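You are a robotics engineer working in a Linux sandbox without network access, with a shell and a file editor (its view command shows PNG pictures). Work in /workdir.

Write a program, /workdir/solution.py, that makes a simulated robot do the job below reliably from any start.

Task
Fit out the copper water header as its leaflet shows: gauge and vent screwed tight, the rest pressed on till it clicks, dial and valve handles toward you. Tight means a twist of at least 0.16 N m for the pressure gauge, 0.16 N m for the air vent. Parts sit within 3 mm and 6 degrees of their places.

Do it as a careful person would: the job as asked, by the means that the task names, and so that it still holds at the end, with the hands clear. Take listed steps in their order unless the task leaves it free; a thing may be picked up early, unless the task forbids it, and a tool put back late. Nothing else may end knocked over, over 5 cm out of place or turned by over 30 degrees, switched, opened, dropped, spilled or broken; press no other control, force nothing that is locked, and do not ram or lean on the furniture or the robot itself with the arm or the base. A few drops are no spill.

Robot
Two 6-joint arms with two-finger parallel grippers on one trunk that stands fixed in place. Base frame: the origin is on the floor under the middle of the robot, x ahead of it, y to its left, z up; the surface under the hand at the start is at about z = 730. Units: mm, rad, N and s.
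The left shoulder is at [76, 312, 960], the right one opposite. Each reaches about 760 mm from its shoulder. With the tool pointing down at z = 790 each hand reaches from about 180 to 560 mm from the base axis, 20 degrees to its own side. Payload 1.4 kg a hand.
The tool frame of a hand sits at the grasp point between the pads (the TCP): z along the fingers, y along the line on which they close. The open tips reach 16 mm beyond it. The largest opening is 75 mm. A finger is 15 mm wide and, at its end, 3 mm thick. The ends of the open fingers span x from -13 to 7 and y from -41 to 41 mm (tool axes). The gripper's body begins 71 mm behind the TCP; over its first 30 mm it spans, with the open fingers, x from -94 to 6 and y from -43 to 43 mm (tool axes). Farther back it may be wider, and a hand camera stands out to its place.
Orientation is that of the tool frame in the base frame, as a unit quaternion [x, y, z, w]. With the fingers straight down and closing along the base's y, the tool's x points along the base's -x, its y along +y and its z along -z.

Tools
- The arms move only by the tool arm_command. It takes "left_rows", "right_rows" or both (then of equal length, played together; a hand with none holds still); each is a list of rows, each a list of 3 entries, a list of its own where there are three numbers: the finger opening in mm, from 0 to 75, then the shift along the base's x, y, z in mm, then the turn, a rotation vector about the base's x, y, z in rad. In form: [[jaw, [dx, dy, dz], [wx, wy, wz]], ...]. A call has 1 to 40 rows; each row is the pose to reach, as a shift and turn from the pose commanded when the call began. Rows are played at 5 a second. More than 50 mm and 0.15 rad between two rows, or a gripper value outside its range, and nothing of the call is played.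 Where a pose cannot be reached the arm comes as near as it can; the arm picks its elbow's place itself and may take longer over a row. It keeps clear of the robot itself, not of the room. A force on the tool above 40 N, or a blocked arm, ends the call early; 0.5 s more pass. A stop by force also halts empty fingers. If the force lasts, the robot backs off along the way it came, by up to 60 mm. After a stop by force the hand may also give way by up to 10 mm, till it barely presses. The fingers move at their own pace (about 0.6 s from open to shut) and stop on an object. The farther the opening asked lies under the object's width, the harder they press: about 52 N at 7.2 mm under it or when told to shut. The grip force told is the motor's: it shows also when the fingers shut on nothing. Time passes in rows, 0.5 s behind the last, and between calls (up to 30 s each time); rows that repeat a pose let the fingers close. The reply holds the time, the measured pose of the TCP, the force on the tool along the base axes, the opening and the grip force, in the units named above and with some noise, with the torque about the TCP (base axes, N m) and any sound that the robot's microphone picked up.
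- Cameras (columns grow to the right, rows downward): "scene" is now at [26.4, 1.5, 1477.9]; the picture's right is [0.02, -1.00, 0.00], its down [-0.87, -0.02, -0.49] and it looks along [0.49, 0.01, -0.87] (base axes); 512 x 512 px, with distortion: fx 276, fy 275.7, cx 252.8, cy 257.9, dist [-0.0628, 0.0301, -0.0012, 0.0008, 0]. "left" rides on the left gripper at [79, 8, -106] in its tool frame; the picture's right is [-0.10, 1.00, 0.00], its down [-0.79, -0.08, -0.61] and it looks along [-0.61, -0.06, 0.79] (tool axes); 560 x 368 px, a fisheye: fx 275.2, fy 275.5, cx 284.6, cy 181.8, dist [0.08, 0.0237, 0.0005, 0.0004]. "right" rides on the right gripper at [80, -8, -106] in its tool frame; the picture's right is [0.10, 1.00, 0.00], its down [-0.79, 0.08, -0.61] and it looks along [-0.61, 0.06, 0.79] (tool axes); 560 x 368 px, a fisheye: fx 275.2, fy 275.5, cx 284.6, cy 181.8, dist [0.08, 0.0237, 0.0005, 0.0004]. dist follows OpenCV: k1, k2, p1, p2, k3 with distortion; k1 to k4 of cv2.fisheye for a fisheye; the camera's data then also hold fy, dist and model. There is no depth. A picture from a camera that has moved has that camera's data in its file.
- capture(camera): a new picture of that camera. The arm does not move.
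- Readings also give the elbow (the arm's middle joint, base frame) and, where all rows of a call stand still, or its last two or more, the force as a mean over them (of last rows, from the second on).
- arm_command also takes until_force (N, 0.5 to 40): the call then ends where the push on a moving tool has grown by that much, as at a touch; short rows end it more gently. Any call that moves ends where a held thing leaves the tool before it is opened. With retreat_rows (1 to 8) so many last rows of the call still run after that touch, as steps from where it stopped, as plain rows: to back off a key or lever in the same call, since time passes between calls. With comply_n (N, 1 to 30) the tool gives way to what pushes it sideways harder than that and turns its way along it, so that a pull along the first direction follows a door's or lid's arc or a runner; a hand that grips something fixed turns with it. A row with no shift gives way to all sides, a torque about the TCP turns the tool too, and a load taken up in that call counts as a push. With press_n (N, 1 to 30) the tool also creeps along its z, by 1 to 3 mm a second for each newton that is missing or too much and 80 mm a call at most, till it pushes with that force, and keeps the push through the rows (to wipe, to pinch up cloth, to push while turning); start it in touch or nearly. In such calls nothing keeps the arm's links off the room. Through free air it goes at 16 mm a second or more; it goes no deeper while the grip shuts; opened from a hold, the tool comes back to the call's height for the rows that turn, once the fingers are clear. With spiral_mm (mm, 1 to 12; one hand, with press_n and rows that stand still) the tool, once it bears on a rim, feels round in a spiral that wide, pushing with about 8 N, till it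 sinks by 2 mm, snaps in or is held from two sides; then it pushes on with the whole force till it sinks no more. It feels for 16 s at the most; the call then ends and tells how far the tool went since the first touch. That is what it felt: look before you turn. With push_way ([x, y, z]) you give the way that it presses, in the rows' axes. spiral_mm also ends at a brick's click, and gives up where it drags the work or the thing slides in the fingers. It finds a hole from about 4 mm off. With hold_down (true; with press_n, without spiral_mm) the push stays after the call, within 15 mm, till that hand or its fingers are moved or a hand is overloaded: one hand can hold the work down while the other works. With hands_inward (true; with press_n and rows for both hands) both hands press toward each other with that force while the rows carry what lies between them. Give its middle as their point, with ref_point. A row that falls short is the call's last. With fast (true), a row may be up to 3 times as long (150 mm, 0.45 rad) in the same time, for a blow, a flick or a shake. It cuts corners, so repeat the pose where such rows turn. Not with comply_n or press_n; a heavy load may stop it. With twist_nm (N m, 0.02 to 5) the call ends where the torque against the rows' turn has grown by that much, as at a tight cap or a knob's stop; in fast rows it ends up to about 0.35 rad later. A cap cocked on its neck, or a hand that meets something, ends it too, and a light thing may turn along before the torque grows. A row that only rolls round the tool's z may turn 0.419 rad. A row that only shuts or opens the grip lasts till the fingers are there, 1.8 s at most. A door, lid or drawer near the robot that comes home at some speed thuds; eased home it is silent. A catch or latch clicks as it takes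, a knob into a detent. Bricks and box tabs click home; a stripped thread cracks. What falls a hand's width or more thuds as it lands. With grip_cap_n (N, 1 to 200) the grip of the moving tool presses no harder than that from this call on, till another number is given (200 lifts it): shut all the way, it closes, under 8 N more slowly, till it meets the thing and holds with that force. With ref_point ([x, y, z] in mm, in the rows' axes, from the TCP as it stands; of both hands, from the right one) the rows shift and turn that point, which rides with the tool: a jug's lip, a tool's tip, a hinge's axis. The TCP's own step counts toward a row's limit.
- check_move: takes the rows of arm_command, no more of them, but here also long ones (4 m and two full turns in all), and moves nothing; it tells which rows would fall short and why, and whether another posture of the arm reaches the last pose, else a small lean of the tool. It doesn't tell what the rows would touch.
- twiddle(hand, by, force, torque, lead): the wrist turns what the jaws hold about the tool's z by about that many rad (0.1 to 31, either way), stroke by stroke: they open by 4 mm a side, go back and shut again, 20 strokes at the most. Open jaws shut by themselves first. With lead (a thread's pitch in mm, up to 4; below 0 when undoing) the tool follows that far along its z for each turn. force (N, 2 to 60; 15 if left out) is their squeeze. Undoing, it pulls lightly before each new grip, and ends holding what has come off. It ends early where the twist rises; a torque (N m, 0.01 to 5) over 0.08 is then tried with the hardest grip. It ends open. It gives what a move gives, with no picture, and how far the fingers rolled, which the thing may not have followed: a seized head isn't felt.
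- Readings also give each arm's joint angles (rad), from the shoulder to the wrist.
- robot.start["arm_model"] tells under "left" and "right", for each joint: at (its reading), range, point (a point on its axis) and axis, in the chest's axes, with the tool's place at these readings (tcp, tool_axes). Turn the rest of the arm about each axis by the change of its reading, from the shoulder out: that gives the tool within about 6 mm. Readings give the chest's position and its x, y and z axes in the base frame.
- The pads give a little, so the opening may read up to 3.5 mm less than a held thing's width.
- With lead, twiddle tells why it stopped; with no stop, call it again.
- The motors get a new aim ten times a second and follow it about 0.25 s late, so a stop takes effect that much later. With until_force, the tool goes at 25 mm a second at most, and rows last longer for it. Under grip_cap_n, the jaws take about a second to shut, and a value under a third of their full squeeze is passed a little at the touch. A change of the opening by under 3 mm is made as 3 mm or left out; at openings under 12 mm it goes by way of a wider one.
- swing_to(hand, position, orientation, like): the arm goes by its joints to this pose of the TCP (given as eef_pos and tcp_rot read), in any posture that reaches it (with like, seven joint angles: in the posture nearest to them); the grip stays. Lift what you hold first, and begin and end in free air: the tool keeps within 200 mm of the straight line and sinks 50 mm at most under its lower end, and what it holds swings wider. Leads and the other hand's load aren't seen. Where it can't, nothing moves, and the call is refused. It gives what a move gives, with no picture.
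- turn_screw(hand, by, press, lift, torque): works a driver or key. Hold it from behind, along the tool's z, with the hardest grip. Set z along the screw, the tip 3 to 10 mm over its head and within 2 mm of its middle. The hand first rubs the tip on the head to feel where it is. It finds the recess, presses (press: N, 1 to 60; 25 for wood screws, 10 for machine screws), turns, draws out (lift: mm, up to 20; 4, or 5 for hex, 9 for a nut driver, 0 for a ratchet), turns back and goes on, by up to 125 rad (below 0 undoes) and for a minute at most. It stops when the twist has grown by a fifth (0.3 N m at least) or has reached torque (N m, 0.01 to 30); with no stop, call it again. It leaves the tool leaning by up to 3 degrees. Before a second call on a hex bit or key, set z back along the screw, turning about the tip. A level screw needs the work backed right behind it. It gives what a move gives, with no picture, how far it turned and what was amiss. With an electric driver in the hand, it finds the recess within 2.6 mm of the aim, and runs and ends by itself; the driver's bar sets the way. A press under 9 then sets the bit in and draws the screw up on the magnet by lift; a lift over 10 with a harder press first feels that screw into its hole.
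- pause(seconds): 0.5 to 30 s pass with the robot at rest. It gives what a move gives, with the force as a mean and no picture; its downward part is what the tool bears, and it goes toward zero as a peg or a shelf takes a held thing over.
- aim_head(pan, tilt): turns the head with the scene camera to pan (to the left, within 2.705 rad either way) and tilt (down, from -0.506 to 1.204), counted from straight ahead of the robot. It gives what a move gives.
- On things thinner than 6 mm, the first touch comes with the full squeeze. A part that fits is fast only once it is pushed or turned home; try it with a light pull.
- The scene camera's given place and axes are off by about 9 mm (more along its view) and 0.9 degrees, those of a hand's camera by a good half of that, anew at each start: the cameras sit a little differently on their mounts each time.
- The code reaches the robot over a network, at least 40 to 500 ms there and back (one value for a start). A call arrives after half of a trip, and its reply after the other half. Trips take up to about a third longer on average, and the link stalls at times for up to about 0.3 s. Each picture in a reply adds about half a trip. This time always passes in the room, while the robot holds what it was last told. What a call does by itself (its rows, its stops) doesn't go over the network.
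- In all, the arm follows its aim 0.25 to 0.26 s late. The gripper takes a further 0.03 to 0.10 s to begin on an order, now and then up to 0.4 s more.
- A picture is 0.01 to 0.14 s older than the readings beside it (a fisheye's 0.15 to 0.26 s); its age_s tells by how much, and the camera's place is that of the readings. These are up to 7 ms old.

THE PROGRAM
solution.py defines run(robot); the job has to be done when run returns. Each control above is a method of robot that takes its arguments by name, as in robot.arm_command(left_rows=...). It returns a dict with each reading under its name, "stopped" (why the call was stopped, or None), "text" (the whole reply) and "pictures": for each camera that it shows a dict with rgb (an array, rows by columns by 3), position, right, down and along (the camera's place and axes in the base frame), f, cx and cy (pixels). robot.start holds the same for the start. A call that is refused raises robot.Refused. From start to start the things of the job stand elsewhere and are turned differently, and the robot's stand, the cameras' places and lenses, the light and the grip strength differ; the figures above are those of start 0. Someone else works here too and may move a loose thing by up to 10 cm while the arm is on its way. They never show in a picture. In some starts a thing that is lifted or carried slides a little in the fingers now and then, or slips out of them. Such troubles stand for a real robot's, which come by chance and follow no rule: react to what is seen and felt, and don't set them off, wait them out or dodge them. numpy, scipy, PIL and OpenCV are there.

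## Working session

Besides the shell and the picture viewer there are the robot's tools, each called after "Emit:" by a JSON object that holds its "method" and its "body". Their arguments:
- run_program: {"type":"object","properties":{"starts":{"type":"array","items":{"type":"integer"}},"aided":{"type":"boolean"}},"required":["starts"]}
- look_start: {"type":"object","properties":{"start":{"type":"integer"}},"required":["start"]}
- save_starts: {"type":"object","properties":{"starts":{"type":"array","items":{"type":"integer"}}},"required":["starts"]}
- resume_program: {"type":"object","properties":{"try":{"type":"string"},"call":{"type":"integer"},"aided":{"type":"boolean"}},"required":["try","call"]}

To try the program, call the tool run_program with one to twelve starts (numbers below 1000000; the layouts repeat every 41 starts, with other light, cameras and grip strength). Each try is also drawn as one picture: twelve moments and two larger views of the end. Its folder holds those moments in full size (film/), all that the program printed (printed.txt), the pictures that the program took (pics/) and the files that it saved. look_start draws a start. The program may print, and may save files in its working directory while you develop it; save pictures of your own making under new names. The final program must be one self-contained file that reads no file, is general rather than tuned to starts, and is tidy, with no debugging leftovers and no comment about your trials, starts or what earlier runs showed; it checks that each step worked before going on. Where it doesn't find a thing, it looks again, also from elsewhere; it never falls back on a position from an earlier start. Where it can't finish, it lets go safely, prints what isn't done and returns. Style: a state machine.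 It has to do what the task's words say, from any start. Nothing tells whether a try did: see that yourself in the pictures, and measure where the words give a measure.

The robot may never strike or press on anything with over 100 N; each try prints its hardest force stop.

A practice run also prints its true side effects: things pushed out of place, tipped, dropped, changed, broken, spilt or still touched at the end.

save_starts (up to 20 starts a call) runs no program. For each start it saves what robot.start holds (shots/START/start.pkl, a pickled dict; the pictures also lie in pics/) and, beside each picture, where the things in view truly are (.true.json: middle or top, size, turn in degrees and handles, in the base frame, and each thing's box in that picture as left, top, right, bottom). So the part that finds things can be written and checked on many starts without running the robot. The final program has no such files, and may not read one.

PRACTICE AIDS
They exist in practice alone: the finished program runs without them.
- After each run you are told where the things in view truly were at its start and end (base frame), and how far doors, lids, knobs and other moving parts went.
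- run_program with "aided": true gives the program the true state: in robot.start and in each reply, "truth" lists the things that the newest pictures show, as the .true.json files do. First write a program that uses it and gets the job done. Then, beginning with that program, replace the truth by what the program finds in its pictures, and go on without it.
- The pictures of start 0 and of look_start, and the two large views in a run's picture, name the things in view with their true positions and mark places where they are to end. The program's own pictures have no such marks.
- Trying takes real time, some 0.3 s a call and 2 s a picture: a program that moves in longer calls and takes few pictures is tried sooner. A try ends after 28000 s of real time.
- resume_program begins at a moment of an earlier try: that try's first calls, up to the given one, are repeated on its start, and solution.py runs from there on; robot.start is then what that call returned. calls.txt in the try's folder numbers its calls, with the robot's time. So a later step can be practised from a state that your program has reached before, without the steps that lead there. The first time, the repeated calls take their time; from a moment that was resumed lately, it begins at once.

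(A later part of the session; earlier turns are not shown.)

```bash
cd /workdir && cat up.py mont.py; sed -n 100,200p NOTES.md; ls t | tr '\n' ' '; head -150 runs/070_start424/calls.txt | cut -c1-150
```

```text
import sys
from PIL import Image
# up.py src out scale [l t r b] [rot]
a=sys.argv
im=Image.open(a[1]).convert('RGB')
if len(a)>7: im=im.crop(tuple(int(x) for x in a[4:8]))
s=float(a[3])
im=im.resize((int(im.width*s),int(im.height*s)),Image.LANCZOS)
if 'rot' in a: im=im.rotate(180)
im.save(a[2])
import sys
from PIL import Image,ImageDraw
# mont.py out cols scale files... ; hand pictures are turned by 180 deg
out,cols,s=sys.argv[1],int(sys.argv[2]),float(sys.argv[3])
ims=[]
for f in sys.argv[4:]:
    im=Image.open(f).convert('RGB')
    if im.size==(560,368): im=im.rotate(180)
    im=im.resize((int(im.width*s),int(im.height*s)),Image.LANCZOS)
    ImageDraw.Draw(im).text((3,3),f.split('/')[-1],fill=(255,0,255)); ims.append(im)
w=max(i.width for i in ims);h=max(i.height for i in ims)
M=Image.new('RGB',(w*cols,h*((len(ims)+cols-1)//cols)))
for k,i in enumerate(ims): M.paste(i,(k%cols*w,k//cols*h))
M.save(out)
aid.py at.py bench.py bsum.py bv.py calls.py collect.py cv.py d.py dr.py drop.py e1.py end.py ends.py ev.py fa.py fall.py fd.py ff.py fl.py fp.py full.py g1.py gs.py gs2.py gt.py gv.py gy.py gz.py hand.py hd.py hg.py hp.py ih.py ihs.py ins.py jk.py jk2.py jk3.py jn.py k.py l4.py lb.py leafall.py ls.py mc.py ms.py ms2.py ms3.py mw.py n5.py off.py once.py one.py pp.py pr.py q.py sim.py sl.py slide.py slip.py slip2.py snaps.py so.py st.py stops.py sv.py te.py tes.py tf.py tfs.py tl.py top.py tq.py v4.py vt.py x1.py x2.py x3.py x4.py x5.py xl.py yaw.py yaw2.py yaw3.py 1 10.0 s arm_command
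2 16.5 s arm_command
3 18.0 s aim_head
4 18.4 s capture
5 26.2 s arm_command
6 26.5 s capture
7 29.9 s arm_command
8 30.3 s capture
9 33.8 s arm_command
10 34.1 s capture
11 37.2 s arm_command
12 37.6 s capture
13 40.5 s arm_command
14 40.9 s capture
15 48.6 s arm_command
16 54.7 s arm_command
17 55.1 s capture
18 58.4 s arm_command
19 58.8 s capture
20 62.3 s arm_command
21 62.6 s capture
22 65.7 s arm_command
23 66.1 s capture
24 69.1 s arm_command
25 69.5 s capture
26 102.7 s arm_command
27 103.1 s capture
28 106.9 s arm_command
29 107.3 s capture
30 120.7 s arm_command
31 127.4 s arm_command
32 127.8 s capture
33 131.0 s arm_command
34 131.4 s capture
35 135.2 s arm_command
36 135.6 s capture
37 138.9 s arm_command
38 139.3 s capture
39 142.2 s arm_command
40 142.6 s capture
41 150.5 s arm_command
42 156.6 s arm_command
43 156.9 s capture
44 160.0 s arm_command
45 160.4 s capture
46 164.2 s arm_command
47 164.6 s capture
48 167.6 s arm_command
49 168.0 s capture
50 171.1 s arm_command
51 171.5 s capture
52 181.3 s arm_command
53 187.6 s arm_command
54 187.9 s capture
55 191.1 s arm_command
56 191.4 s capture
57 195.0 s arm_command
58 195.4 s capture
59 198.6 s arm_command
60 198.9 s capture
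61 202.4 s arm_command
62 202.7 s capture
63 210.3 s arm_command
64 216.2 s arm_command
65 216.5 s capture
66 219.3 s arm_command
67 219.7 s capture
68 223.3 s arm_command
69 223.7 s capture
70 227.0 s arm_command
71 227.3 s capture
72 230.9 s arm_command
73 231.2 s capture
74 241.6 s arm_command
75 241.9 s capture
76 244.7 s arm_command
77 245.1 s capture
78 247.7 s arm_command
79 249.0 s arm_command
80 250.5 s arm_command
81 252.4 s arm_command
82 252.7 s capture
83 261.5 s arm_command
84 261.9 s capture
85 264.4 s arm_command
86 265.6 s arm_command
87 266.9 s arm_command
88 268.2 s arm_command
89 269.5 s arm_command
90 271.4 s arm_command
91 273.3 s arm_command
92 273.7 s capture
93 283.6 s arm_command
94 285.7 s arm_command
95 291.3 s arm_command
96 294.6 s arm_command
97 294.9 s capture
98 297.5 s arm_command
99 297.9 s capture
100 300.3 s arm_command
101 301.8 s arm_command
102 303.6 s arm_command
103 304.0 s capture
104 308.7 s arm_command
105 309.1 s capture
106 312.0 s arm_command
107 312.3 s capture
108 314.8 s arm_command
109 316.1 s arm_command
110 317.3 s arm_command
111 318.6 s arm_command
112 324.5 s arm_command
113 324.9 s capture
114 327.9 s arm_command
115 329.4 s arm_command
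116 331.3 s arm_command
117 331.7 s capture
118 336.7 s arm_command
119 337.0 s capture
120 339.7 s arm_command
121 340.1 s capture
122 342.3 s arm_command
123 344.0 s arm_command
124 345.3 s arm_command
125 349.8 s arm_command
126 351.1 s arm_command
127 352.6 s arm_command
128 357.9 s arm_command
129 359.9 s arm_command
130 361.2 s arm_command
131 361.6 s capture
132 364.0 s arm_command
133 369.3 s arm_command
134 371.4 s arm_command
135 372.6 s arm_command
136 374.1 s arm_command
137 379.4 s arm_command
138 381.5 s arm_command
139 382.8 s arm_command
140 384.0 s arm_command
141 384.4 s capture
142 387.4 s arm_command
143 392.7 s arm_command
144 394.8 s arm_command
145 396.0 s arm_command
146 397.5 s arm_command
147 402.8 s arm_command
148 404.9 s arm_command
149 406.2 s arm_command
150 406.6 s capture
```

```bash
cd /workdir && cat src/c_things.py src/f_fitting.py src/e_classifier.py; ls runs/070_start424/pics | head -130 | tr '\n' ' '
```

```text
# --------------------------------------------------------------------------
# The kit.  A part's frame sits at its lower end, z along it, x toward its handle or dial.
# The header's frame sits on the bench under its middle, y toward the gauge's end.
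# --------------------------------------------------------------------------

BENCH_Z = 730.0
STUB_TOP, SOCKET_TOP = 81.0, 65.0


def collet(material):
    return [Cone(0, 1, 12.9, 12.9, material, ends=((8.2, BORE), None)), Cone(1, 5.5, 13, 13, BLACK)]


def threaded_foot():
    return [Cone(0, 11, 5.6, 5.6, BRASS), hexagon(11, 23, 18, BRASS)]


def valve_shape(colour):
    return Shape(collet(colour) + [
        Cone(5.5, 22, 12.9, 12.9, colour), Cone(22, 42, 12.6, 12.6, BRASS),
        Cone(42, 64, 12.9, 12.9, colour, ends=(None, (8.2, BORE))),
        Cone(12, 18.5, 3, 3, BRASS, pose([0, 0, 32], frame_along(EX, EZ))),
        rounded_box((18, 23), (-5, 5), (16, 48), 1.3, colour)])


def pipe_shape(colour):
    return Shape([Cone(0, 90, 7.7, 7.7, colour, ends=((5.7, BORE), (5.7, BORE)))])


def cap_shape():
    return Shape(collet(BRASS) + [Cone(5.5, 26.8, 12.9, 12.9, BRASS), Cone(26.8, 30, 12.9, 10, BRASS)])


def vent_shape():
    return Shape(threaded_foot() + [Cone(23, 26, 13, 15.8, BRASS), Cone(26, 60, 15.8, 15.8, BRASS),
                                    Cone(60, 63, 15.8, 13, BRASS), Cone(63, 72, 4.6, 4.6, RED)])


def gauge_shape():
    case = pose([0, 0, 51], frame_along(EX, EZ))
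    return Shape(threaded_foot() + [
        Cone(23, 29, 5, 5, BRASS), Cone(-11, -9.5, 22.3, 23.8, BLACK, case), Cone(-9.5, 9.5, 23.8, 23.8, BLACK, case),
        Cone(9.5, 11, 23.8, 22.5, BLACK, case, (None, (21.9, DIAL)))])


def header_shape():
    solids = [Cone(-213, 213, 14.1, 14.1, COPPER, pose([0, 0, 33.1], frame_along(EY)))]
    for y in range(-125, 126, 50):
        at = pose([0, y, 0])
        solids += [Cone(38, 53, 10.4, 10.4, COPPER, at), Cone(53, 55, 10.4, 8.4, COPPER, at),
                   Cone(55, STUB_TOP - 1, 7.7, 7.7, COPPER, at), Cone(STUB_TOP - 1, STUB_TOP, 7.7, 6.7, COPPER, at)]
    for side in (1, -1):
        solids += [Cone(38, SOCKET_TOP, 11.9, 11.9, BRASS, pose([0, 190 * side, 0]), (None, (6.5, BORE))),
                   rounded_box((-20, 20), (158 * side - 7.2, 158 * side + 7.2), (12, 49.7), 1.5, BLACK)]
    return Shape(solids)


HEADER = header_shape()
TIMBER = Shape([box((-35, 35), (-225, 225), (0, 14), WOOD), box((-125, 85), (265, 305), (0, 28), WOOD),
                box((-125, 85), (-305, -265), (0, 28), WOOD)])
LEAFLET = Shape([Block([[x + d, y, z] for x, z in ((0, 3), (143, 263)) for y in (-210, 210) for d in (0, 1)], PAPER)])
OTHER_KIT = Shape([box((-118, -92), (392, 418), (0, 15), OTHER), box((-48, -22), (392, 418), (0, 15), OTHER),
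                   box((50, 100), (386, 409), (0, 31), OTHER), box((-165, 140), (460, 820), (0, 62), OTHER),
                   Block([[x, y, z] for x, z in ((195, 0), (338, 265), (390, 0)) for y in (370, 795)], OTHER)])
BENCH_LOW, BENCH_HIGH = np.array([-222.0, -350.0]), np.array([480.0, 868.0])
PLATE = Shape([box((-100, 156), (-436, 436), (790, 860), ROBOT)])
# --------------------------------------------------------------------------
# Fitting shapes to pictures
# --------------------------------------------------------------------------

def lookup(maps, pixels, channels):
    """Bilinear values, from 0 to 1, of 8-bit maps (rows, columns, channels) at pixels."""
    h, w = maps.shape[:2]
    u, v = np.clip(pixels[..., 0], 0, w - 1.001), np.clip(pixels[..., 1], 0, h - 1.001)
    i, j = v.astype(int), u.astype(int)
    a, b = v - i, u - j
    return ((1 - a) * ((1 - b) * maps[i, j, channels] + b * maps[i, j + 1, channels])
            + a * ((1 - b) * maps[i + 1, j, channels] + b * maps[i + 1, j + 1, channels])) / 255


class View:
    """A picture: each pixel's share of each material, and the pose of the camera that took it.

    Riders are things that move with the camera, posed in its frame; it turns about its pivot when refined."""

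    ACROSS = np.array([-2.5, -1.5, -0.4, 0.4, 1.5, 2.5])

    def __init__(self, picture, T, spread=None, pivot=(0, 0, 0)):
        self.lens, self.shares = Lens(picture), material_shares(picture["rgb"])
        self.pose, self.spread, self.pivot, self.riders = T, spread, pivot, []
        self.expect(None)

    @property
    def eye(self):
        return self.pose[:3, 3]

    @property
    def centre(self):
        return apply(self.pose, self.pivot)

    def pixels(self, points):
        return self.lens.pixels((points - self.eye) @ self.pose[:3, :3])

    def rays(self, pixels):
        return self.lens.rays(pixels) @ self.pose[:3, :3].T

    def on_level(self, pixels, z):
        rays = self.rays(pixels)
        return self.eye + rays * ((z - self.eye[2]) / np.minimum(rays[..., 2:], -1e-3))

    def cast(self, scene, rays):
        return cast(list(scene) + [Thing(r.shape, self.pose @ r.pose) for r in self.riders], self.eye, rays)

    def expect(self, scene):
        """From now on, what this scene (or nothing) hides or explains gets no vote."""
        self._votes, self._bar = {}, (255 - self.shares[..., ROBOT]) // 5 * 2
        self._depth = np.full(self._bar.shape, 1e4, np.float16)
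        if scene is not None:
            h, w = self._bar.shape
            pixels = np.stack(np.meshgrid(np.arange(0, w, 2), np.arange(0, h, 2)), -1)
            depth, material, _ = (a.reshape(pixels.shape[:2]).repeat(2, 0).repeat(2, 1)
                                  for a in self.cast(scene, self.rays(pixels.reshape(-1, 2))))
            kit = np.where(material > ROBOT, material, ROBOT)[..., None]
            known = np.take_along_axis(self.shares, kit[:h, :w], 2)[..., 0] * (material[:h, :w] > ROBOT)
            self._bar, self._depth = np.maximum(self._bar, known), np.minimum(depth[:h, :w] + 8, self._depth)

    def votes(self, points, materials, blur):
        """How much the picture speaks for (+) or against (-) these materials at points in the camera's frame."""
        far = np.sqrt(np.einsum("...i,...i->...", points, points))
        blur = int(np.clip(np.rint(2 * np.log2(blur * self.lens.focal[0] / far.ravel()[::7].mean())), -2, 7))
        if blur not in self._votes:
            votes = cv2.GaussianBlur(self.shares.astype(np.int16) - self._bar[..., None], (0, 0), 2 ** (blur / 2))
            self._votes[blur] = (votes >> 1).astype(np.int8)
        pixels = self.lens.pixels(points)
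        u, v = (np.clip(pixels[..., i] + 0.5, 0, self.lens.size[i] - 1).astype(int) for i in (0, 1))
        seen = (np.abs(u - pixels[..., 0]) + np.abs(v - pixels[..., 1]) < 1.5) & (far < self._depth[v, u])
        return self._votes[blur][v, u, materials] * (seen / np.float32(127)), seen, far

    def match(self, shape, poses, step, blur):
        """For many poses of a shape, the votes summed over the area (mm2) that it would show."""
        points, normals, materials = shape.surface(step)
        sums = []
        for T in np.array_split(inv(self.pose) @ poses, len(poses) * len(points) // 60000 + 1):
            R = np.swapaxes(T[:, :3, :3], 1, 2).astype(np.float32)
            p, n = points.astype(np.float32) @ R + T[:, None, :3, 3].astype(np.float32), normals.astype(np.float32) @ R
            votes, _, far = self.votes(p, materials, blur)
            sums.append((votes * np.maximum(-np.einsum("ijk,ijk->ij", p, n), 0) / far).sum(1))
        return np.concatenate(sums) * step ** 2

    def likeness(self, shape, poses):
        """As match, for a few poses at one place, but pixel by pixel: what the shape hides of itself gets no vote."""
        pixels, stride = self.window(apply(poses, shape.surface(6)[0]).reshape(-1, 3), 70)
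        (u, v), rays, sums = pixels.T, self.rays(pixels), []
        for T in poses:
            depth, material, _ = cast([Thing(shape, T)], self.eye, rays)
            k = np.flatnonzero(depth < self._depth[v, u])
            votes = self.shares[v[k], u[k], material[k]] / 255 - self._bar[v[k], u[k]] / 255
            sums.append(votes @ (depth[k] * stride / self.lens.focal[0]) ** 2)
        return np.array(sums)

    def window(self, points, most):
        """A grid of pixels, so many across at the most, that covers where the points are seen; and its stride."""
        px = self.pixels(points)
        low, high = np.clip([px.min(0) - 4, px.max(0) + 5], 0, self.lens.size).astype(int)
        stride = 1 + (high - low).max() // most
        return np.stack(grid(*(np.arange(a, b, stride) for a, b in zip(low, high))), 1), stride

    def agreement(self, scene, thing, materials=range(MATERIALS)):
        """Of a thing's visible pixels of these materials: the share that shows them, and their area (mm2)."""
        pixels, stride = self.window(apply(thing.pose, thing.shape.surface(6)[0]), 100)
        depth, material, index = self.cast(scene, self.rays(pixels))
        own = (index == scene.index(thing)) & np.isin(material, materials)
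        shares = self.shares[pixels[own, 1], pixels[own, 0]] / 255
        free = 1 - shares[:, ROBOT]
        area = (free * (depth[own] * stride / self.lens.focal[0]) ** 2).sum()
        return shares[np.arange(len(shares)), material[own]].sum() / (free.sum() + 1e-6), area

    def contour(self, scene, things):
        """Where the things' materials should change: points, owners, pixels, normals and the materials across."""
        points, tangents, owners = [], [], []
        for i, thing in enumerate(things):
            eye = apply(inv(thing.pose), self.eye)
            pixel = np.linalg.norm(thing.shape.centres - eye, axis=1).mean() / self.lens.focal[0]
            p, t = thing.shape.outline(eye, (2 + thing.shape.radius / 150) * pixel)
            points.append(apply(thing.pose, p))
            tangents.append(t @ thing.pose[:3, :3].T)
            owners.append(np.full(len(p), i))
        points, tangents, owners = map(np.concatenate, (points, tangents, owners))
        k = np.flatnonzero(self.lens.inside(self.pixels(points), 4))
        k = k[self.cast(scene, unit(points[k] - self.eye))[0] > np.linalg.norm(points[k] - self.eye, axis=1) - 1.5]
        pixels = self.pixels(points[k])
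        normals = unit(self.pixels(points[k] + 0.2 * tangents[k]) - pixels)[:, ::-1] * [1, -1]
        across = pixels[:, None] + normals[:, None] * self.ACROSS[:, None]
        labels = self.cast(scene, self.rays(across.reshape(-1, 2)))[1].reshape(len(k), len(self.ACROSS))
        keep = labels[:, 2] != labels[:, 3]
        return points[k[keep]], owners[k[keep]], pixels[keep], normals[keep], labels[keep]

    def edges(self, pixels, normals, labels, reach):
        """How far along their normals the picture has the contour points' edges, and how surely."""
        steps = np.arange(-reach - 2.5, reach + 3)
        line = pixels[:, None] + normals[:, None] * steps[:, None]
        own = np.where(labels[:, 2] >= 0, labels[:, 2], labels[:, 3])
        robot = lookup(self.shares, line, ROBOT) * (labels != ROBOT).all(1)[:, None]

        def share(label):
            material = np.where(label >= 0, label, own)[:, None]
            value = lookup(self.shares, line, material)
            return np.where(label[:, None] >= 0, value + robot * (material == BLACK), np.clip(1 - robot - value, 0, 1))

        profile = [share(labels[:, k]) for k in range(6)]
        shifts = np.arange(-reach, reach + 1)
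        both = [sum(profile[k][:, k:k + len(shifts)] for k in half) / 3 for half in ((0, 1, 2), (3, 4, 5))]
        score = both[0] * both[1] * self.lens.inside(line[:, 2:2 + len(shifts)], 2)
        best = np.argmax(score * np.exp(-0.5 * (shifts / (1.2 * reach)) ** 2), 1)
        rows = np.arange(len(pixels))
        near = rows[:, None], best[:, None] + np.arange(1, 5)
        before, after = profile[2][near], profile[3][near]
        thick = (labels[:, 1] == labels[:, 2]) & (labels[:, 3] == labels[:, 4])
        ramp = before / (before + after + 1e-6)
        offset = shifts[best] + np.where(thick, ramp.sum(1) - 2, ramp[:, 1:3].sum(1) - 1)
        return offset, np.clip(2 * score[rows, best] - 0.5, 0, 1) * np.where(thick, 1, 0.4)


def support(view, scene, thing):
    """The share of a thing's visible contour that lies on an edge of the picture, and that contour's length."""
    _, _, pixels, normals, labels = view.contour(scene, [thing])
    offset, sure = view.edges(pixels, normals, labels, 2)
    clear = (labels[:, 1] == labels[:, 2]) & (labels[:, 3] == labels[:, 4]) & (labels != ROBOT).all(1)
    clear &= lookup(view.shares, pixels, ROBOT) < 0.2
    return (np.minimum(2 * sure, 1) * (np.abs(offset) < 1.5))[clear].sum() / (clear.sum() + 1), clear.sum()


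def refine(views, scene, free, reaches=(5, 3, 2, 2), expected=None):
    """Moves the free things and views till the contours lie on the pictures' edges; gives their new spreads.

    Each is drawn toward its expected pose (the present one, if left out) as its spread says."""
    expected = expected or [f.pose for f in free]
    prior = block_diag(*(np.linalg.inv(f.spread) for f in free))
    for reach in reaches:
        rows, offsets, weights = [], [], []
        for view in views:
            things = [t for t in scene if t in free or (view in free and t.spread is not None)]
            points, owners, pixels, normals, labels = view.contour(scene, things)
            offset, sure = view.edges(pixels, normals, labels, reach)
            slope = np.stack([((view.pixels(points + 0.1 * e) - pixels) * normals).sum(1) / 0.1 for e in np.eye(3)], 1)
            J = np.zeros((len(points), len(free), 6))
            for i, f in enumerate(free):
                if f is view or f in things:
                    sign = -1 if f is view else (owners == things.index(f))[:, None]
                    J[:, i] = sign * np.hstack([slope, np.cross(points - f.centre, slope)])
            rows.append(J.reshape(len(points), len(prior)))
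            offsets.append(offset)
            weights.append(sure)
        J, r, w = map(np.concatenate, (rows, offsets, weights))
        off = np.concatenate([difference(f.pose, T, apply(T @ inv(f.pose), f.centre)) for f, T in zip(free, expected)])
        step = np.zeros(len(prior))
        for scale in (reach, reach / 2, max(reach / 4, 0.7), max(reach / 6, 0.5)):
            weighted = J.T * (0.5 * w / (1 + ((r - J @ step) / scale) ** 2) ** 2)
            information = weighted @ J + prior
            step = np.linalg.solve(information, weighted @ r - prior @ off)
        for f, move in zip(free, step.reshape(-1, 6)):
            f.pose = rigid(nudge(move[:3], move[3:], f.centre) @ f.pose)
    spread = np.linalg.inv(information)
    return [spread[i:i + 6, i:i + 6] for i in range(0, len(prior), 6)]


def search(score, T, centre, spread, count=160, rounds=5, pull=0.0):
    """Cross-entropy search round the pose T: the pose with the best score(poses, round), and that score."""
    rng, root = np.random.default_rng(0), np.linalg.cholesky(spread)
    best = mean = np.zeros(6)
    shape = np.eye(6)
    for k in range(rounds):
        tries = np.vstack([best, mean, mean + rng.normal(size=(count, 6)) @ shape.T])
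        moves = tries @ root.T
        poses = nudge(moves[:, :3], moves[:, 3:], centre) @ T
        values = score(poses, k) - pull * (tries ** 2).sum(1)
        elite = tries[np.argsort(-values)[:max(8, count // 10)]]
        best, mean = elite[0], elite.mean(0)
        shape = np.linalg.cholesky(0.7 * np.cov(elite.T) + 0.3 * shape @ shape.T)
    return poses[values.argmax()], values.max()
# --------------------------------------------------------------------------
# A small U-Net tells each pixel's material.  Its weights stand at the end of this file.
# --------------------------------------------------------------------------

# Each layer's window, its inputs and its outputs.
LAYERS = [(3, 12, 32), (3, 32, 32), (1, 128, 64), (3, 64, 64), (1, 256, 64), (3, 64, 64), (1, 256, 64), (3, 64, 64),
          (3, 64, 64), (1, 64, 256), (3, 64, 64), (3, 64, 64), (1, 64, 256), (3, 64, 64), (1, 64, 128), (3, 32, 32),
          (3, 32, 64), (1, 64, 4 * MATERIALS)]


@lru_cache(None)
def network():
    data, layers = zlib.decompress(base64.b85decode("".join(WEIGHTS.split()))), []
    for window, inputs, outputs in LAYERS:
        numbers = np.frombuffer(data, np.float32, 1 + outputs)
        steps = np.frombuffer(data, np.int8, window * window * inputs * outputs, numbers.nbytes)
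        layers.append((steps.reshape(window, window, inputs, outputs) * numbers[0], numbers[1:]))
        data = data[numbers.nbytes + steps.nbytes:]
    return layers


def features(rgb):
    r, g, b = np.moveaxis(np.log(rgb.astype(np.float32) + 10), -1, 0)
    return np.stack([(r + g + b) / 2 - 7, 3 * (r - g) - 0.5, 2 * (g - b) - 0.5], -1)


def folded(x):
    """Half the size, with the channels of four pixels in one."""
    h, w, c = x.shape
    return x.reshape(h // 2, 2, w // 2, 2, c).swapaxes(1, 2).reshape(h // 2, w // 2, 4 * c)


def unfolded(x):
    h, w, c = x.shape
    return x.reshape(h, w, 2, 2, c // 4).swapaxes(1, 2).reshape(2 * h, 2 * w, c // 4)


def convolved(x, weights, bias):
    n, (h, w) = len(weights), x.shape[:2]
    x = np.pad(x, ((n // 2,), (n // 2,), (0,)))
    return sum(x[i:i + h, j:j + w] @ weights[i, j] for i in range(n) for j in range(n)) + bias


def material_shares(rgb):
    """For each pixel, the share (0 to 255) that each material has in it."""
    h, w = rgb.shape[:2]
    x, skipped = features(np.pad(rgb, ((8, 8 + -h % 16), (8, 8 + -w % 16), (0, 0)), "edge")), []
    for weights, bias in network()[:-1]:
        if weights.shape[2] > x.shape[2]:
            x = folded(x)
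            skipped.append(x)
        x = convolved(x, weights, bias)
        x = np.maximum(unfolded(x + skipped.pop()) if len(bias) >= 128 else x, 0)
    x = unfolded(convolved(x, *network()[-1]))[8:8 + h, 8:8 + w]
    x = np.exp(x - x.max(-1, keepdims=True))
    return (255 * x / x.sum(-1, keepdims=True) + 0.5).astype(np.uint8)
000_left.json 000_left.png 000_right.json 000_right.png 000_scene.json 000_scene.png 006_scene.json 006_scene.png 009_left.json 009_left.png 011_left.json 011_left.png 014_left.json 014_left.png 016_left.json 016_left.png 019_left.json 019_left.png 024_right.json 024_right.png 026_right.json 026_right.png 029_right.json 029_right.png 031_right.json 031_right.png 034_right.json 034_right.png 037_right.json 037_right.png 039_right.json 039_right.png 044_left.json 044_left.png 046_left.json 046_left.png 049_left.json 049_left.png 051_left.json 051_left.png 053_left.json 053_left.png 058_right.json 058_right.png 061_right.json 061_right.png 063_right.json 063_right.png 065_right.json 065_right.png 068_right.json 068_right.png 072_left.json 072_left.png 075_left.json 075_left.png 077_left.json 077_left.png 079_left.json 079_left.png 082_left.json 082_left.png 086_right.json 086_right.png 088_right.json 088_right.png 090_right.json 090_right.png 092_right.json 092_right.png 095_right.json 095_right.png 097_right.json 097_right.png 100_right.json 100_right.png 105_right.json 105_right.png 108_right.json 108_right.png 116_right.json 116_right.png 122_left.json 122_left.png 124_left.json 124_left.png 129_left.json 129_left.png 131_left.json 131_left.png 133_left.json 133_left.png 140_left.json 140_left.png 144_left.json 144_left.png 147_left.json 147_left.png 149_left.json 149_left.png 160_left.json 160_left.png 171_left.json 171_left.png 181_left.json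 181_left.png 192_left.json 192_left.png 202_left.json 202_left.png 212_left.json 212_left.png 221_left.json 221_left.png 231_left.json 231_left.png 262_left.json 262_left.png 266_right.json 266_right.png 268_right.json 268_right.png 274_right.json 274_right.png 276_right.json 276_right.png 283_right.json 283_right.png 286_right.json 286_right.png 
```

```bash
cd /workdir && cat src/i_hands.py; cat dev.py; cat build.py; cat t/tf.py t/tfs.py
```

```text
# --------------------------------------------------------------------------
# A hand: its moves, its grip and its camera.
# --------------------------------------------------------------------------

PARKED = np.array([-1.65, -0.1, 1.75, 1.3, np.pi / 2, 0.0])
NO_LOAD = np.empty((0, 4))
TOUCH, BUMP, PRESS_LIMIT = 7.0, 11.0, 33.0  # N upward on the tool
FLEX = 0.35  # mm that the reading sinks beyond the tool for each N


class Trouble(Exception):
    """A step didn't work out; the text tells how."""


class Hand:
    """Poses here are true ones, as far as the arm's geometry is known, unless they are called readings.

    The aim is the reading at which the arm would be free of strain."""

    def __init__(self, robot, side):
        self.robot, self.side, self.arm = robot, side, Arm(side)
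        self.q = self.part = self.grasp = self.taken = None
        self.clicked, self.sure = False, 0.0
        self.read(robot.start)
        self.aim, self.jaw = self.reading, min(self.width, OPEN)
        mount = inv(self.reading) @ stated_pose(robot.start["pictures"][side])
        self.fingers = Thing(finger_shape(self.width), inv(mount), spread_of(4.5, 0.4 * DEG))

    def read(self, reply):
        side, before = self.side, self.q
        axes = forward(side, np.delete(reply[side + "_joint angles"], 2))[:3, :3]
        self.reading = pose(reply[side + "_eef_pos"], axes)
        self.q = inverse(side, self.reading)[0]
        self.width = reply[side + "_grip_width"]
        self.force, self.moment = np.array(reply[side + "_force"]), np.array(reply[side + "_moment"])
        self.clicked |= any(sound in str(reply.get("heard")) for sound in ("snap", "click"))
        if before is not None:
            self.arm.moved(np.abs(self.q - before).max())

    @property
    def tool(self):
        return self.arm.tool(self.q)

    @property
    def level(self):
        """The height that the tool would read if it bore no load."""
        return self.reading[2, 3] + FLEX * self.force[2]

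    @property
    def mount(self):
        return inv(self.fingers.pose)

    @property
    def held(self):
        """The pose of the part in the fingers."""
        return self.tool @ inv(self.grasp)

    @property
    def load(self):
        return self.part.kind.load(self.grasp) if self.part else NO_LOAD

    def reframe(self, part, T):
        """Corrects a part's pose by a turn in its own frame; so too the grasp, if this hand holds it."""
        part.pose = part.pose @ T
        if part is self.part:
            self.grasp, self.taken = inv(T) @ self.grasp, inv(T) @ self.taken

    # ---- rows

    def play(self, readings, **options):
        """Sends the aim through these readings; tells whether it got to the last one without a stop."""
        readings = np.vstack([line(a, b, 46, 0.14) for a, b in zip([self.aim, *readings], readings)])
        while len(readings):
            moves = difference(readings[:40], self.aim, self.aim[:3, 3])
            count = max(1, int(np.cumprod(np.linalg.norm(moves[:, 3:], axis=1) < 2.6).sum()))
            rows = [[float(self.jaw), m[:3].tolist(), m[3:].tolist()] for m in moves[:count]]
            reply = self.robot.arm_command(**{self.side + "_rows": rows}, **options)
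            self.read(reply)
            self.aim, readings = readings[count - 1], readings[count:]
            stopped = reply["stopped"] or any("out of reach" in key for key in reply)
            if stopped:
                strain = lag(self.side, self.q, self.reading[:3, 3], self.force, self.moment)
                self.aim = forward(self.side, self.q - strain)
            if self.part and self.jaw == 0 and self.width < 6:
                part, self.part = self.part, None
                part.pose = self.held
                part.lose()
                raise Trouble("the %s slipped out of the fingers" % part.name)
            if stopped:
                return False
        return True

    def run(self, readings):
        if not self.play(np.array(readings)):
            raise Trouble("the %s hand was stopped" % self.side)

    def readings_for(self, poses):
        q, room = self.arm.solve(poses)
        if room.min() < -0.01:
            raise Trouble("a pose is out of the %s arm's reach" % self.side)
        return forward(self.side, q)

    def grip(self, jaw):
        self.jaw = jaw
        self.play(np.array([self.aim] * 2))

    # ---- moves through free air

    def glide(self, goal, step=12.0):
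        """Goes straight to a pose, so many mm a row."""
        self.aim = self.reading
        self.run(self.readings_for(np.array([*line(self.tool, goal, step, step / 200), goal])))
        if abs(self.force[2]) > BUMP:
            raise Trouble("the %s hand met something" % self.side)

    def settle(self, goal, tolerance, step=12.0):
        """Glides on, against the joints' friction, till the readings put the tool at the goal."""
        for _ in range(5):
            self.glide(goal, step)
            miss = goal[:3, 3] - self.tool[:3, 3]
            if np.linalg.norm(miss * [1, 1, 0.7]) < tolerance:
                break

    def travel(self, room, goal, jaw=None):
        """Goes to a posture, or a pose, by a free way, and sets the opening on it."""
        q = goal if goal.ndim == 1 else inverse(self.side, self.readings_for(goal))[0]
        jaw = self.jaw if jaw is None else jaw
        opening = self.width if self.part else max(jaw, self.jaw)
        for margin in (18, 9, 4):
            corners = plan_path(self.arm, room, self.q, q, opening, self.load, margin)
            if corners:
                break
        else:
            raise Trouble("no free way was found for the %s arm" % self.side)
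        legs = [between(self.side, a, b, 22 if self.part else 36) for a, b in zip([self.q] + corners, corners)]
        self.jaw, self.aim = jaw, self.reading
        self.run(forward(self.side, np.vstack(legs + [q] * 2)))

    def way_out(self, room, start, jaw):
        """The best straight way, up to 45 mm long, on which the open fingers leave a pose or come to it."""
        back, front, steps = -start[:3, 2], start[:3, 0], np.array([7, 15, 28, 45])
        ways = unit(np.array([back + EZ, back, EZ, back + front, EZ + front / 2, EZ - front / 2]))
        q, ok = self.arm.solve(pose(ways[:, None] * steps[:, None]) @ start)
        gaps = np.minimum.accumulate(np.where(ok > 0.01, room.clearance(self.arm, q, jaw), -99), 1)[:, 2:]
        way, length = np.unravel_index(np.argmax(np.minimum(gaps, 3) + [0, 1.5]), gaps.shape)
        return ways[way] * steps[2 + length]

    def headroom(self, room):
        """How far the hand itself can sink."""
        q, ok = self.arm.solve(pose(np.outer(-np.arange(2, 300, 2), EZ)) @ self.tool)
        return 2 * np.cumprod((ok > 0) & (room.clearance(self.arm, q, self.width) > 1)).sum()

    # ---- moves in touch with something

    def push(self, move, centre=None):
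        """Moves the aim by a [shift, turn], wherever the tool has got to."""
        centre = self.aim[:3, 3] if centre is None else centre + self.reading[:3, 3] - self.tool[:3, 3]
        self.run([nudge(move[:3], move[3:], centre) @ self.aim] * 2)

    def relax(self):
        self.play(np.array([*line(self.aim, self.reading, 8, 0.05), self.reading]))

    def sink(self, depth, step=4.0, touch=np.inf):
        """Lowers the tool on its plumb line by a depth, or till it bears a force; tells whether it bears that."""
        start, count = self.tool, max(1, int(np.ceil(depth / step)))
        for _ in range(count):
            if self.force[2] > touch or self.clicked:
                return True
            drift = difference(start, self.tool, self.tool[:3, 3])
            self.push(np.array([*np.clip(0.8 * drift[:2], -1.2, 1.2), -depth / count, *(0.5 * drift[3:])]))
        return self.force[2] > touch or self.clicked

    def dither(self, radius):
        """Rubs the tool round in a widening spiral and comes back to its middle."""
        share = np.sqrt(np.arange(1, 25) / 24)
        shifts = radius * share[:, None] * (turn(np.outer(6 * np.pi * share, EZ)) @ EX)
        self.run([*(pose(shifts) @ self.aim), self.aim])

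    def bear_down(self, plumb, point, force):
        """Pushes straight down at a point with this force, while the tool keeps to a reading's plumb line.

        The wrist is far softer than the arm: a mere shift of the aim would push sideways too."""
        q = inverse(self.side, raised(plumb, self.level - FLEX * force - plumb[2, 3]))[0]
        strain = lag(self.side, q, point, force * EZ)
        aims = q - strain * np.array([[1, 1, 1, share, share, share] for share in np.linspace(1, 0, 9)])
        free = (np.minimum(aims - JOINT_LOW, JOINT_HIGH - aims).min(1) > 0.03) & (body_gap(self.side, aims, 30) > 8)
        aim = forward(self.side, aims[free.argmax() if free.any() else -1])
        return self.play(np.array([*line(self.aim, aim, 12, 0.06), aim]))

    def press(self, point, way):
        """Pushes down at a point, harder and harder, till something clicks or the tool has gone a way."""
        plumb, point = self.reading, point + self.reading[:3, 3] - self.tool[:3, 3]
        floor, force = self.level - way, 6.0
        for _ in range(18):
            force = min(max(self.force[2] + 2.5, force + 1.5), PRESS_LIMIT)
            if self.clicked or self.level < floor or not self.bear_down(plumb, point, force):
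                break
        for force in (max(self.force[2] / 2, 4), 3, 0):
            self.bear_down(plumb, point, force)
        return self.clicked

    def stroke(self, poses, torque=None):
        """Runs through the poses of a stroke; tells whether it ended before the torque had grown by so much."""
        readings = self.readings_for(poses)[[*range(len(poses)), -1]]
        if torque:
            return self.play(readings, twist_nm=torque)
        self.run(readings)
        return True

    # ---- the camera

    def view(self):
        """A new picture at the pose that the readings give it; open fingers tell how the camera sits."""
        view = View(self.robot.capture(camera=self.side)["pictures"][self.side], np.eye(4))
        fingers = self.fingers
        fingers.shape = finger_shape(round(self.width, 1))
        if not self.part and self.width > 55 and fingers.spread[0, 0] > 0.02:
            reaches = (24, 16, 10, 6, 3, 2, 2) if fingers.spread[0, 0] > 4 else (3, 2)
            fingers.spread = refine([view], [fingers], [fingers], reaches)[0] + spread_of(0.1, 0.03 * DEG)
        view.pose, view.spread, view.pivot = self.tool @ self.mount, self.arm.doubt(self.q), fingers.pose[:3, 3]
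        view.riders = [Thing(fingers.shape, fingers.pose)]
        if self.part:
            view.riders.append(Thing(self.part.shape, fingers.pose @ inv(self.grasp)))
        return view
"""dev loader: executes the src files into this namespace"""
import glob as _g, pickle, time, sys, os, json
for _f in sorted(_g.glob(''+os.environ.get('SRC','/workdir/src')+'/*.py')): exec(compile(open(_f).read(),_f,'exec'))
np.set_printoptions(precision=2,suppress=True,linewidth=170)
def qof(r,h): return np.delete(np.array(r[h+'_joint angles']),2)
def Tof(r,h): return pose(r[h+'_eef_pos'],Rotation.from_quat(r[h+'_tcp_rot']).as_matrix())
def load(run):
    return pickle.load(open(_g.glob(f'/workdir/runs/{run}*')[0]+'/log.pkl','rb'))
def start_truth(s):
    T={}
    for c in ['scene','left','right']:
        for t in json.load(open(f'/workdir/shots/{s%41}/pics/000_{c}.true.json'))['things']: T[(t['name'],tuple(t['centre']))]=t
    return list(T.values())
def header_from_truth(tr):
    d={t['name']:np.array(t['centre']) for t in tr}
    u=unit(d['orange pipe']-d['blue pipe']); T=pose([*d['blue pipe'][:2],730])@spin(EZ,heading(u))
    return T@pose([95,-285,0])
"""build.py final | build.py dev FILE [RUN CALL]"""
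import glob,sys
src='\n\n'.join(open(f).read() for f in sorted(glob.glob('/workdir/src/*.py')))
if sys.argv[1]=='dev':
    src+=open('/workdir/rec.py').read()+'\nRESUME=%r\n'%([(a,int(b)) for a,b in zip(sys.argv[3::2],sys.argv[4::2])],)+open(sys.argv[2]).read()
open('/workdir/solution.py','w').write(src);compile(src,'s','exec');print(len(src.splitlines()),'lines')
"""tf.py out.pkl step RUN...: spin scores of the current valve in recorded looks"""
from bench import *
out=[]
for run in sys.argv[3:]:
    cs=[c for c in cases(run) if c['cur'] is not None and 4<=c['cur']<8 and c['state'] not in('SURVEY','INSPECT')]
    for c in cs[::int(sys.argv[2])]:
        W=world_of(c['L'],c['old']['world']);part=W.parts[c['cur']];hand=W.hands[c['side']]
        if part.pose is None: continue
        v=View(pic_of(c['cap']),c['old']['view']);v.riders=[Thing(finger_shape(round(hand.width,1)),hand.fingers.pose)]
        D=c['H']@inv(W.header.pose);e=errors(part,D@part.pose,c['cap']['reply'].get('truth') or [])
        t0=time.process_time();v.expect(W.scene(part));t1=time.process_time();sc=v.likeness(part.shape,part.pose@spin(EZ,circle(36)));low=apply(part.pose@spin(EZ,circle(36)),part.shape.surface(6)[0])[...,2].min(1)
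        out.append(dict(run=run,n=c['n'],name=part.name,state=c['state'],caller=c['caller'],held=bool(hand.part),e=e,sc=np.array(sc),dt=(t1-t0,time.process_time()-t1),low=low,T=part.pose,far=np.linalg.norm(part.centre-v.eye)))
pickle.dump(out,open(sys.argv[1],'wb'))
from lib import *
R=sum([pickle.load(open(f,'rb')) for f in sys.argv[1:]],[])
print(len(R),'dt',np.mean([r['dt'] for r in R],0))
good=[];
for r in R:
    s=r['sc'].copy();far=np.abs(wrap(circle(36)))>25*DEG;s[far&(r['low']<727)]=-1e4
    gain=s[far].max()-s[~far].max();k=np.flatnonzero(far)[s[far].argmax()];e=r['e']
    if e is None: continue
    wrong=abs(e[4])>20
    if wrong or gain>8: print(r['run'][4:],r['n'],r['name'],r['state'],r['caller'],'held' if r['held'] else '','far %.0f'%r['far'],e.round(0),'z %.2f'%r['T'][2,2],'gain %.0f at %d'%(gain,k*10),'own %.0f'%r['sc'][0],'WRONG'*bool(wrong))
    else: good.append(gain)
print(np.percentile(good,[5,25,50,75,95]))
```

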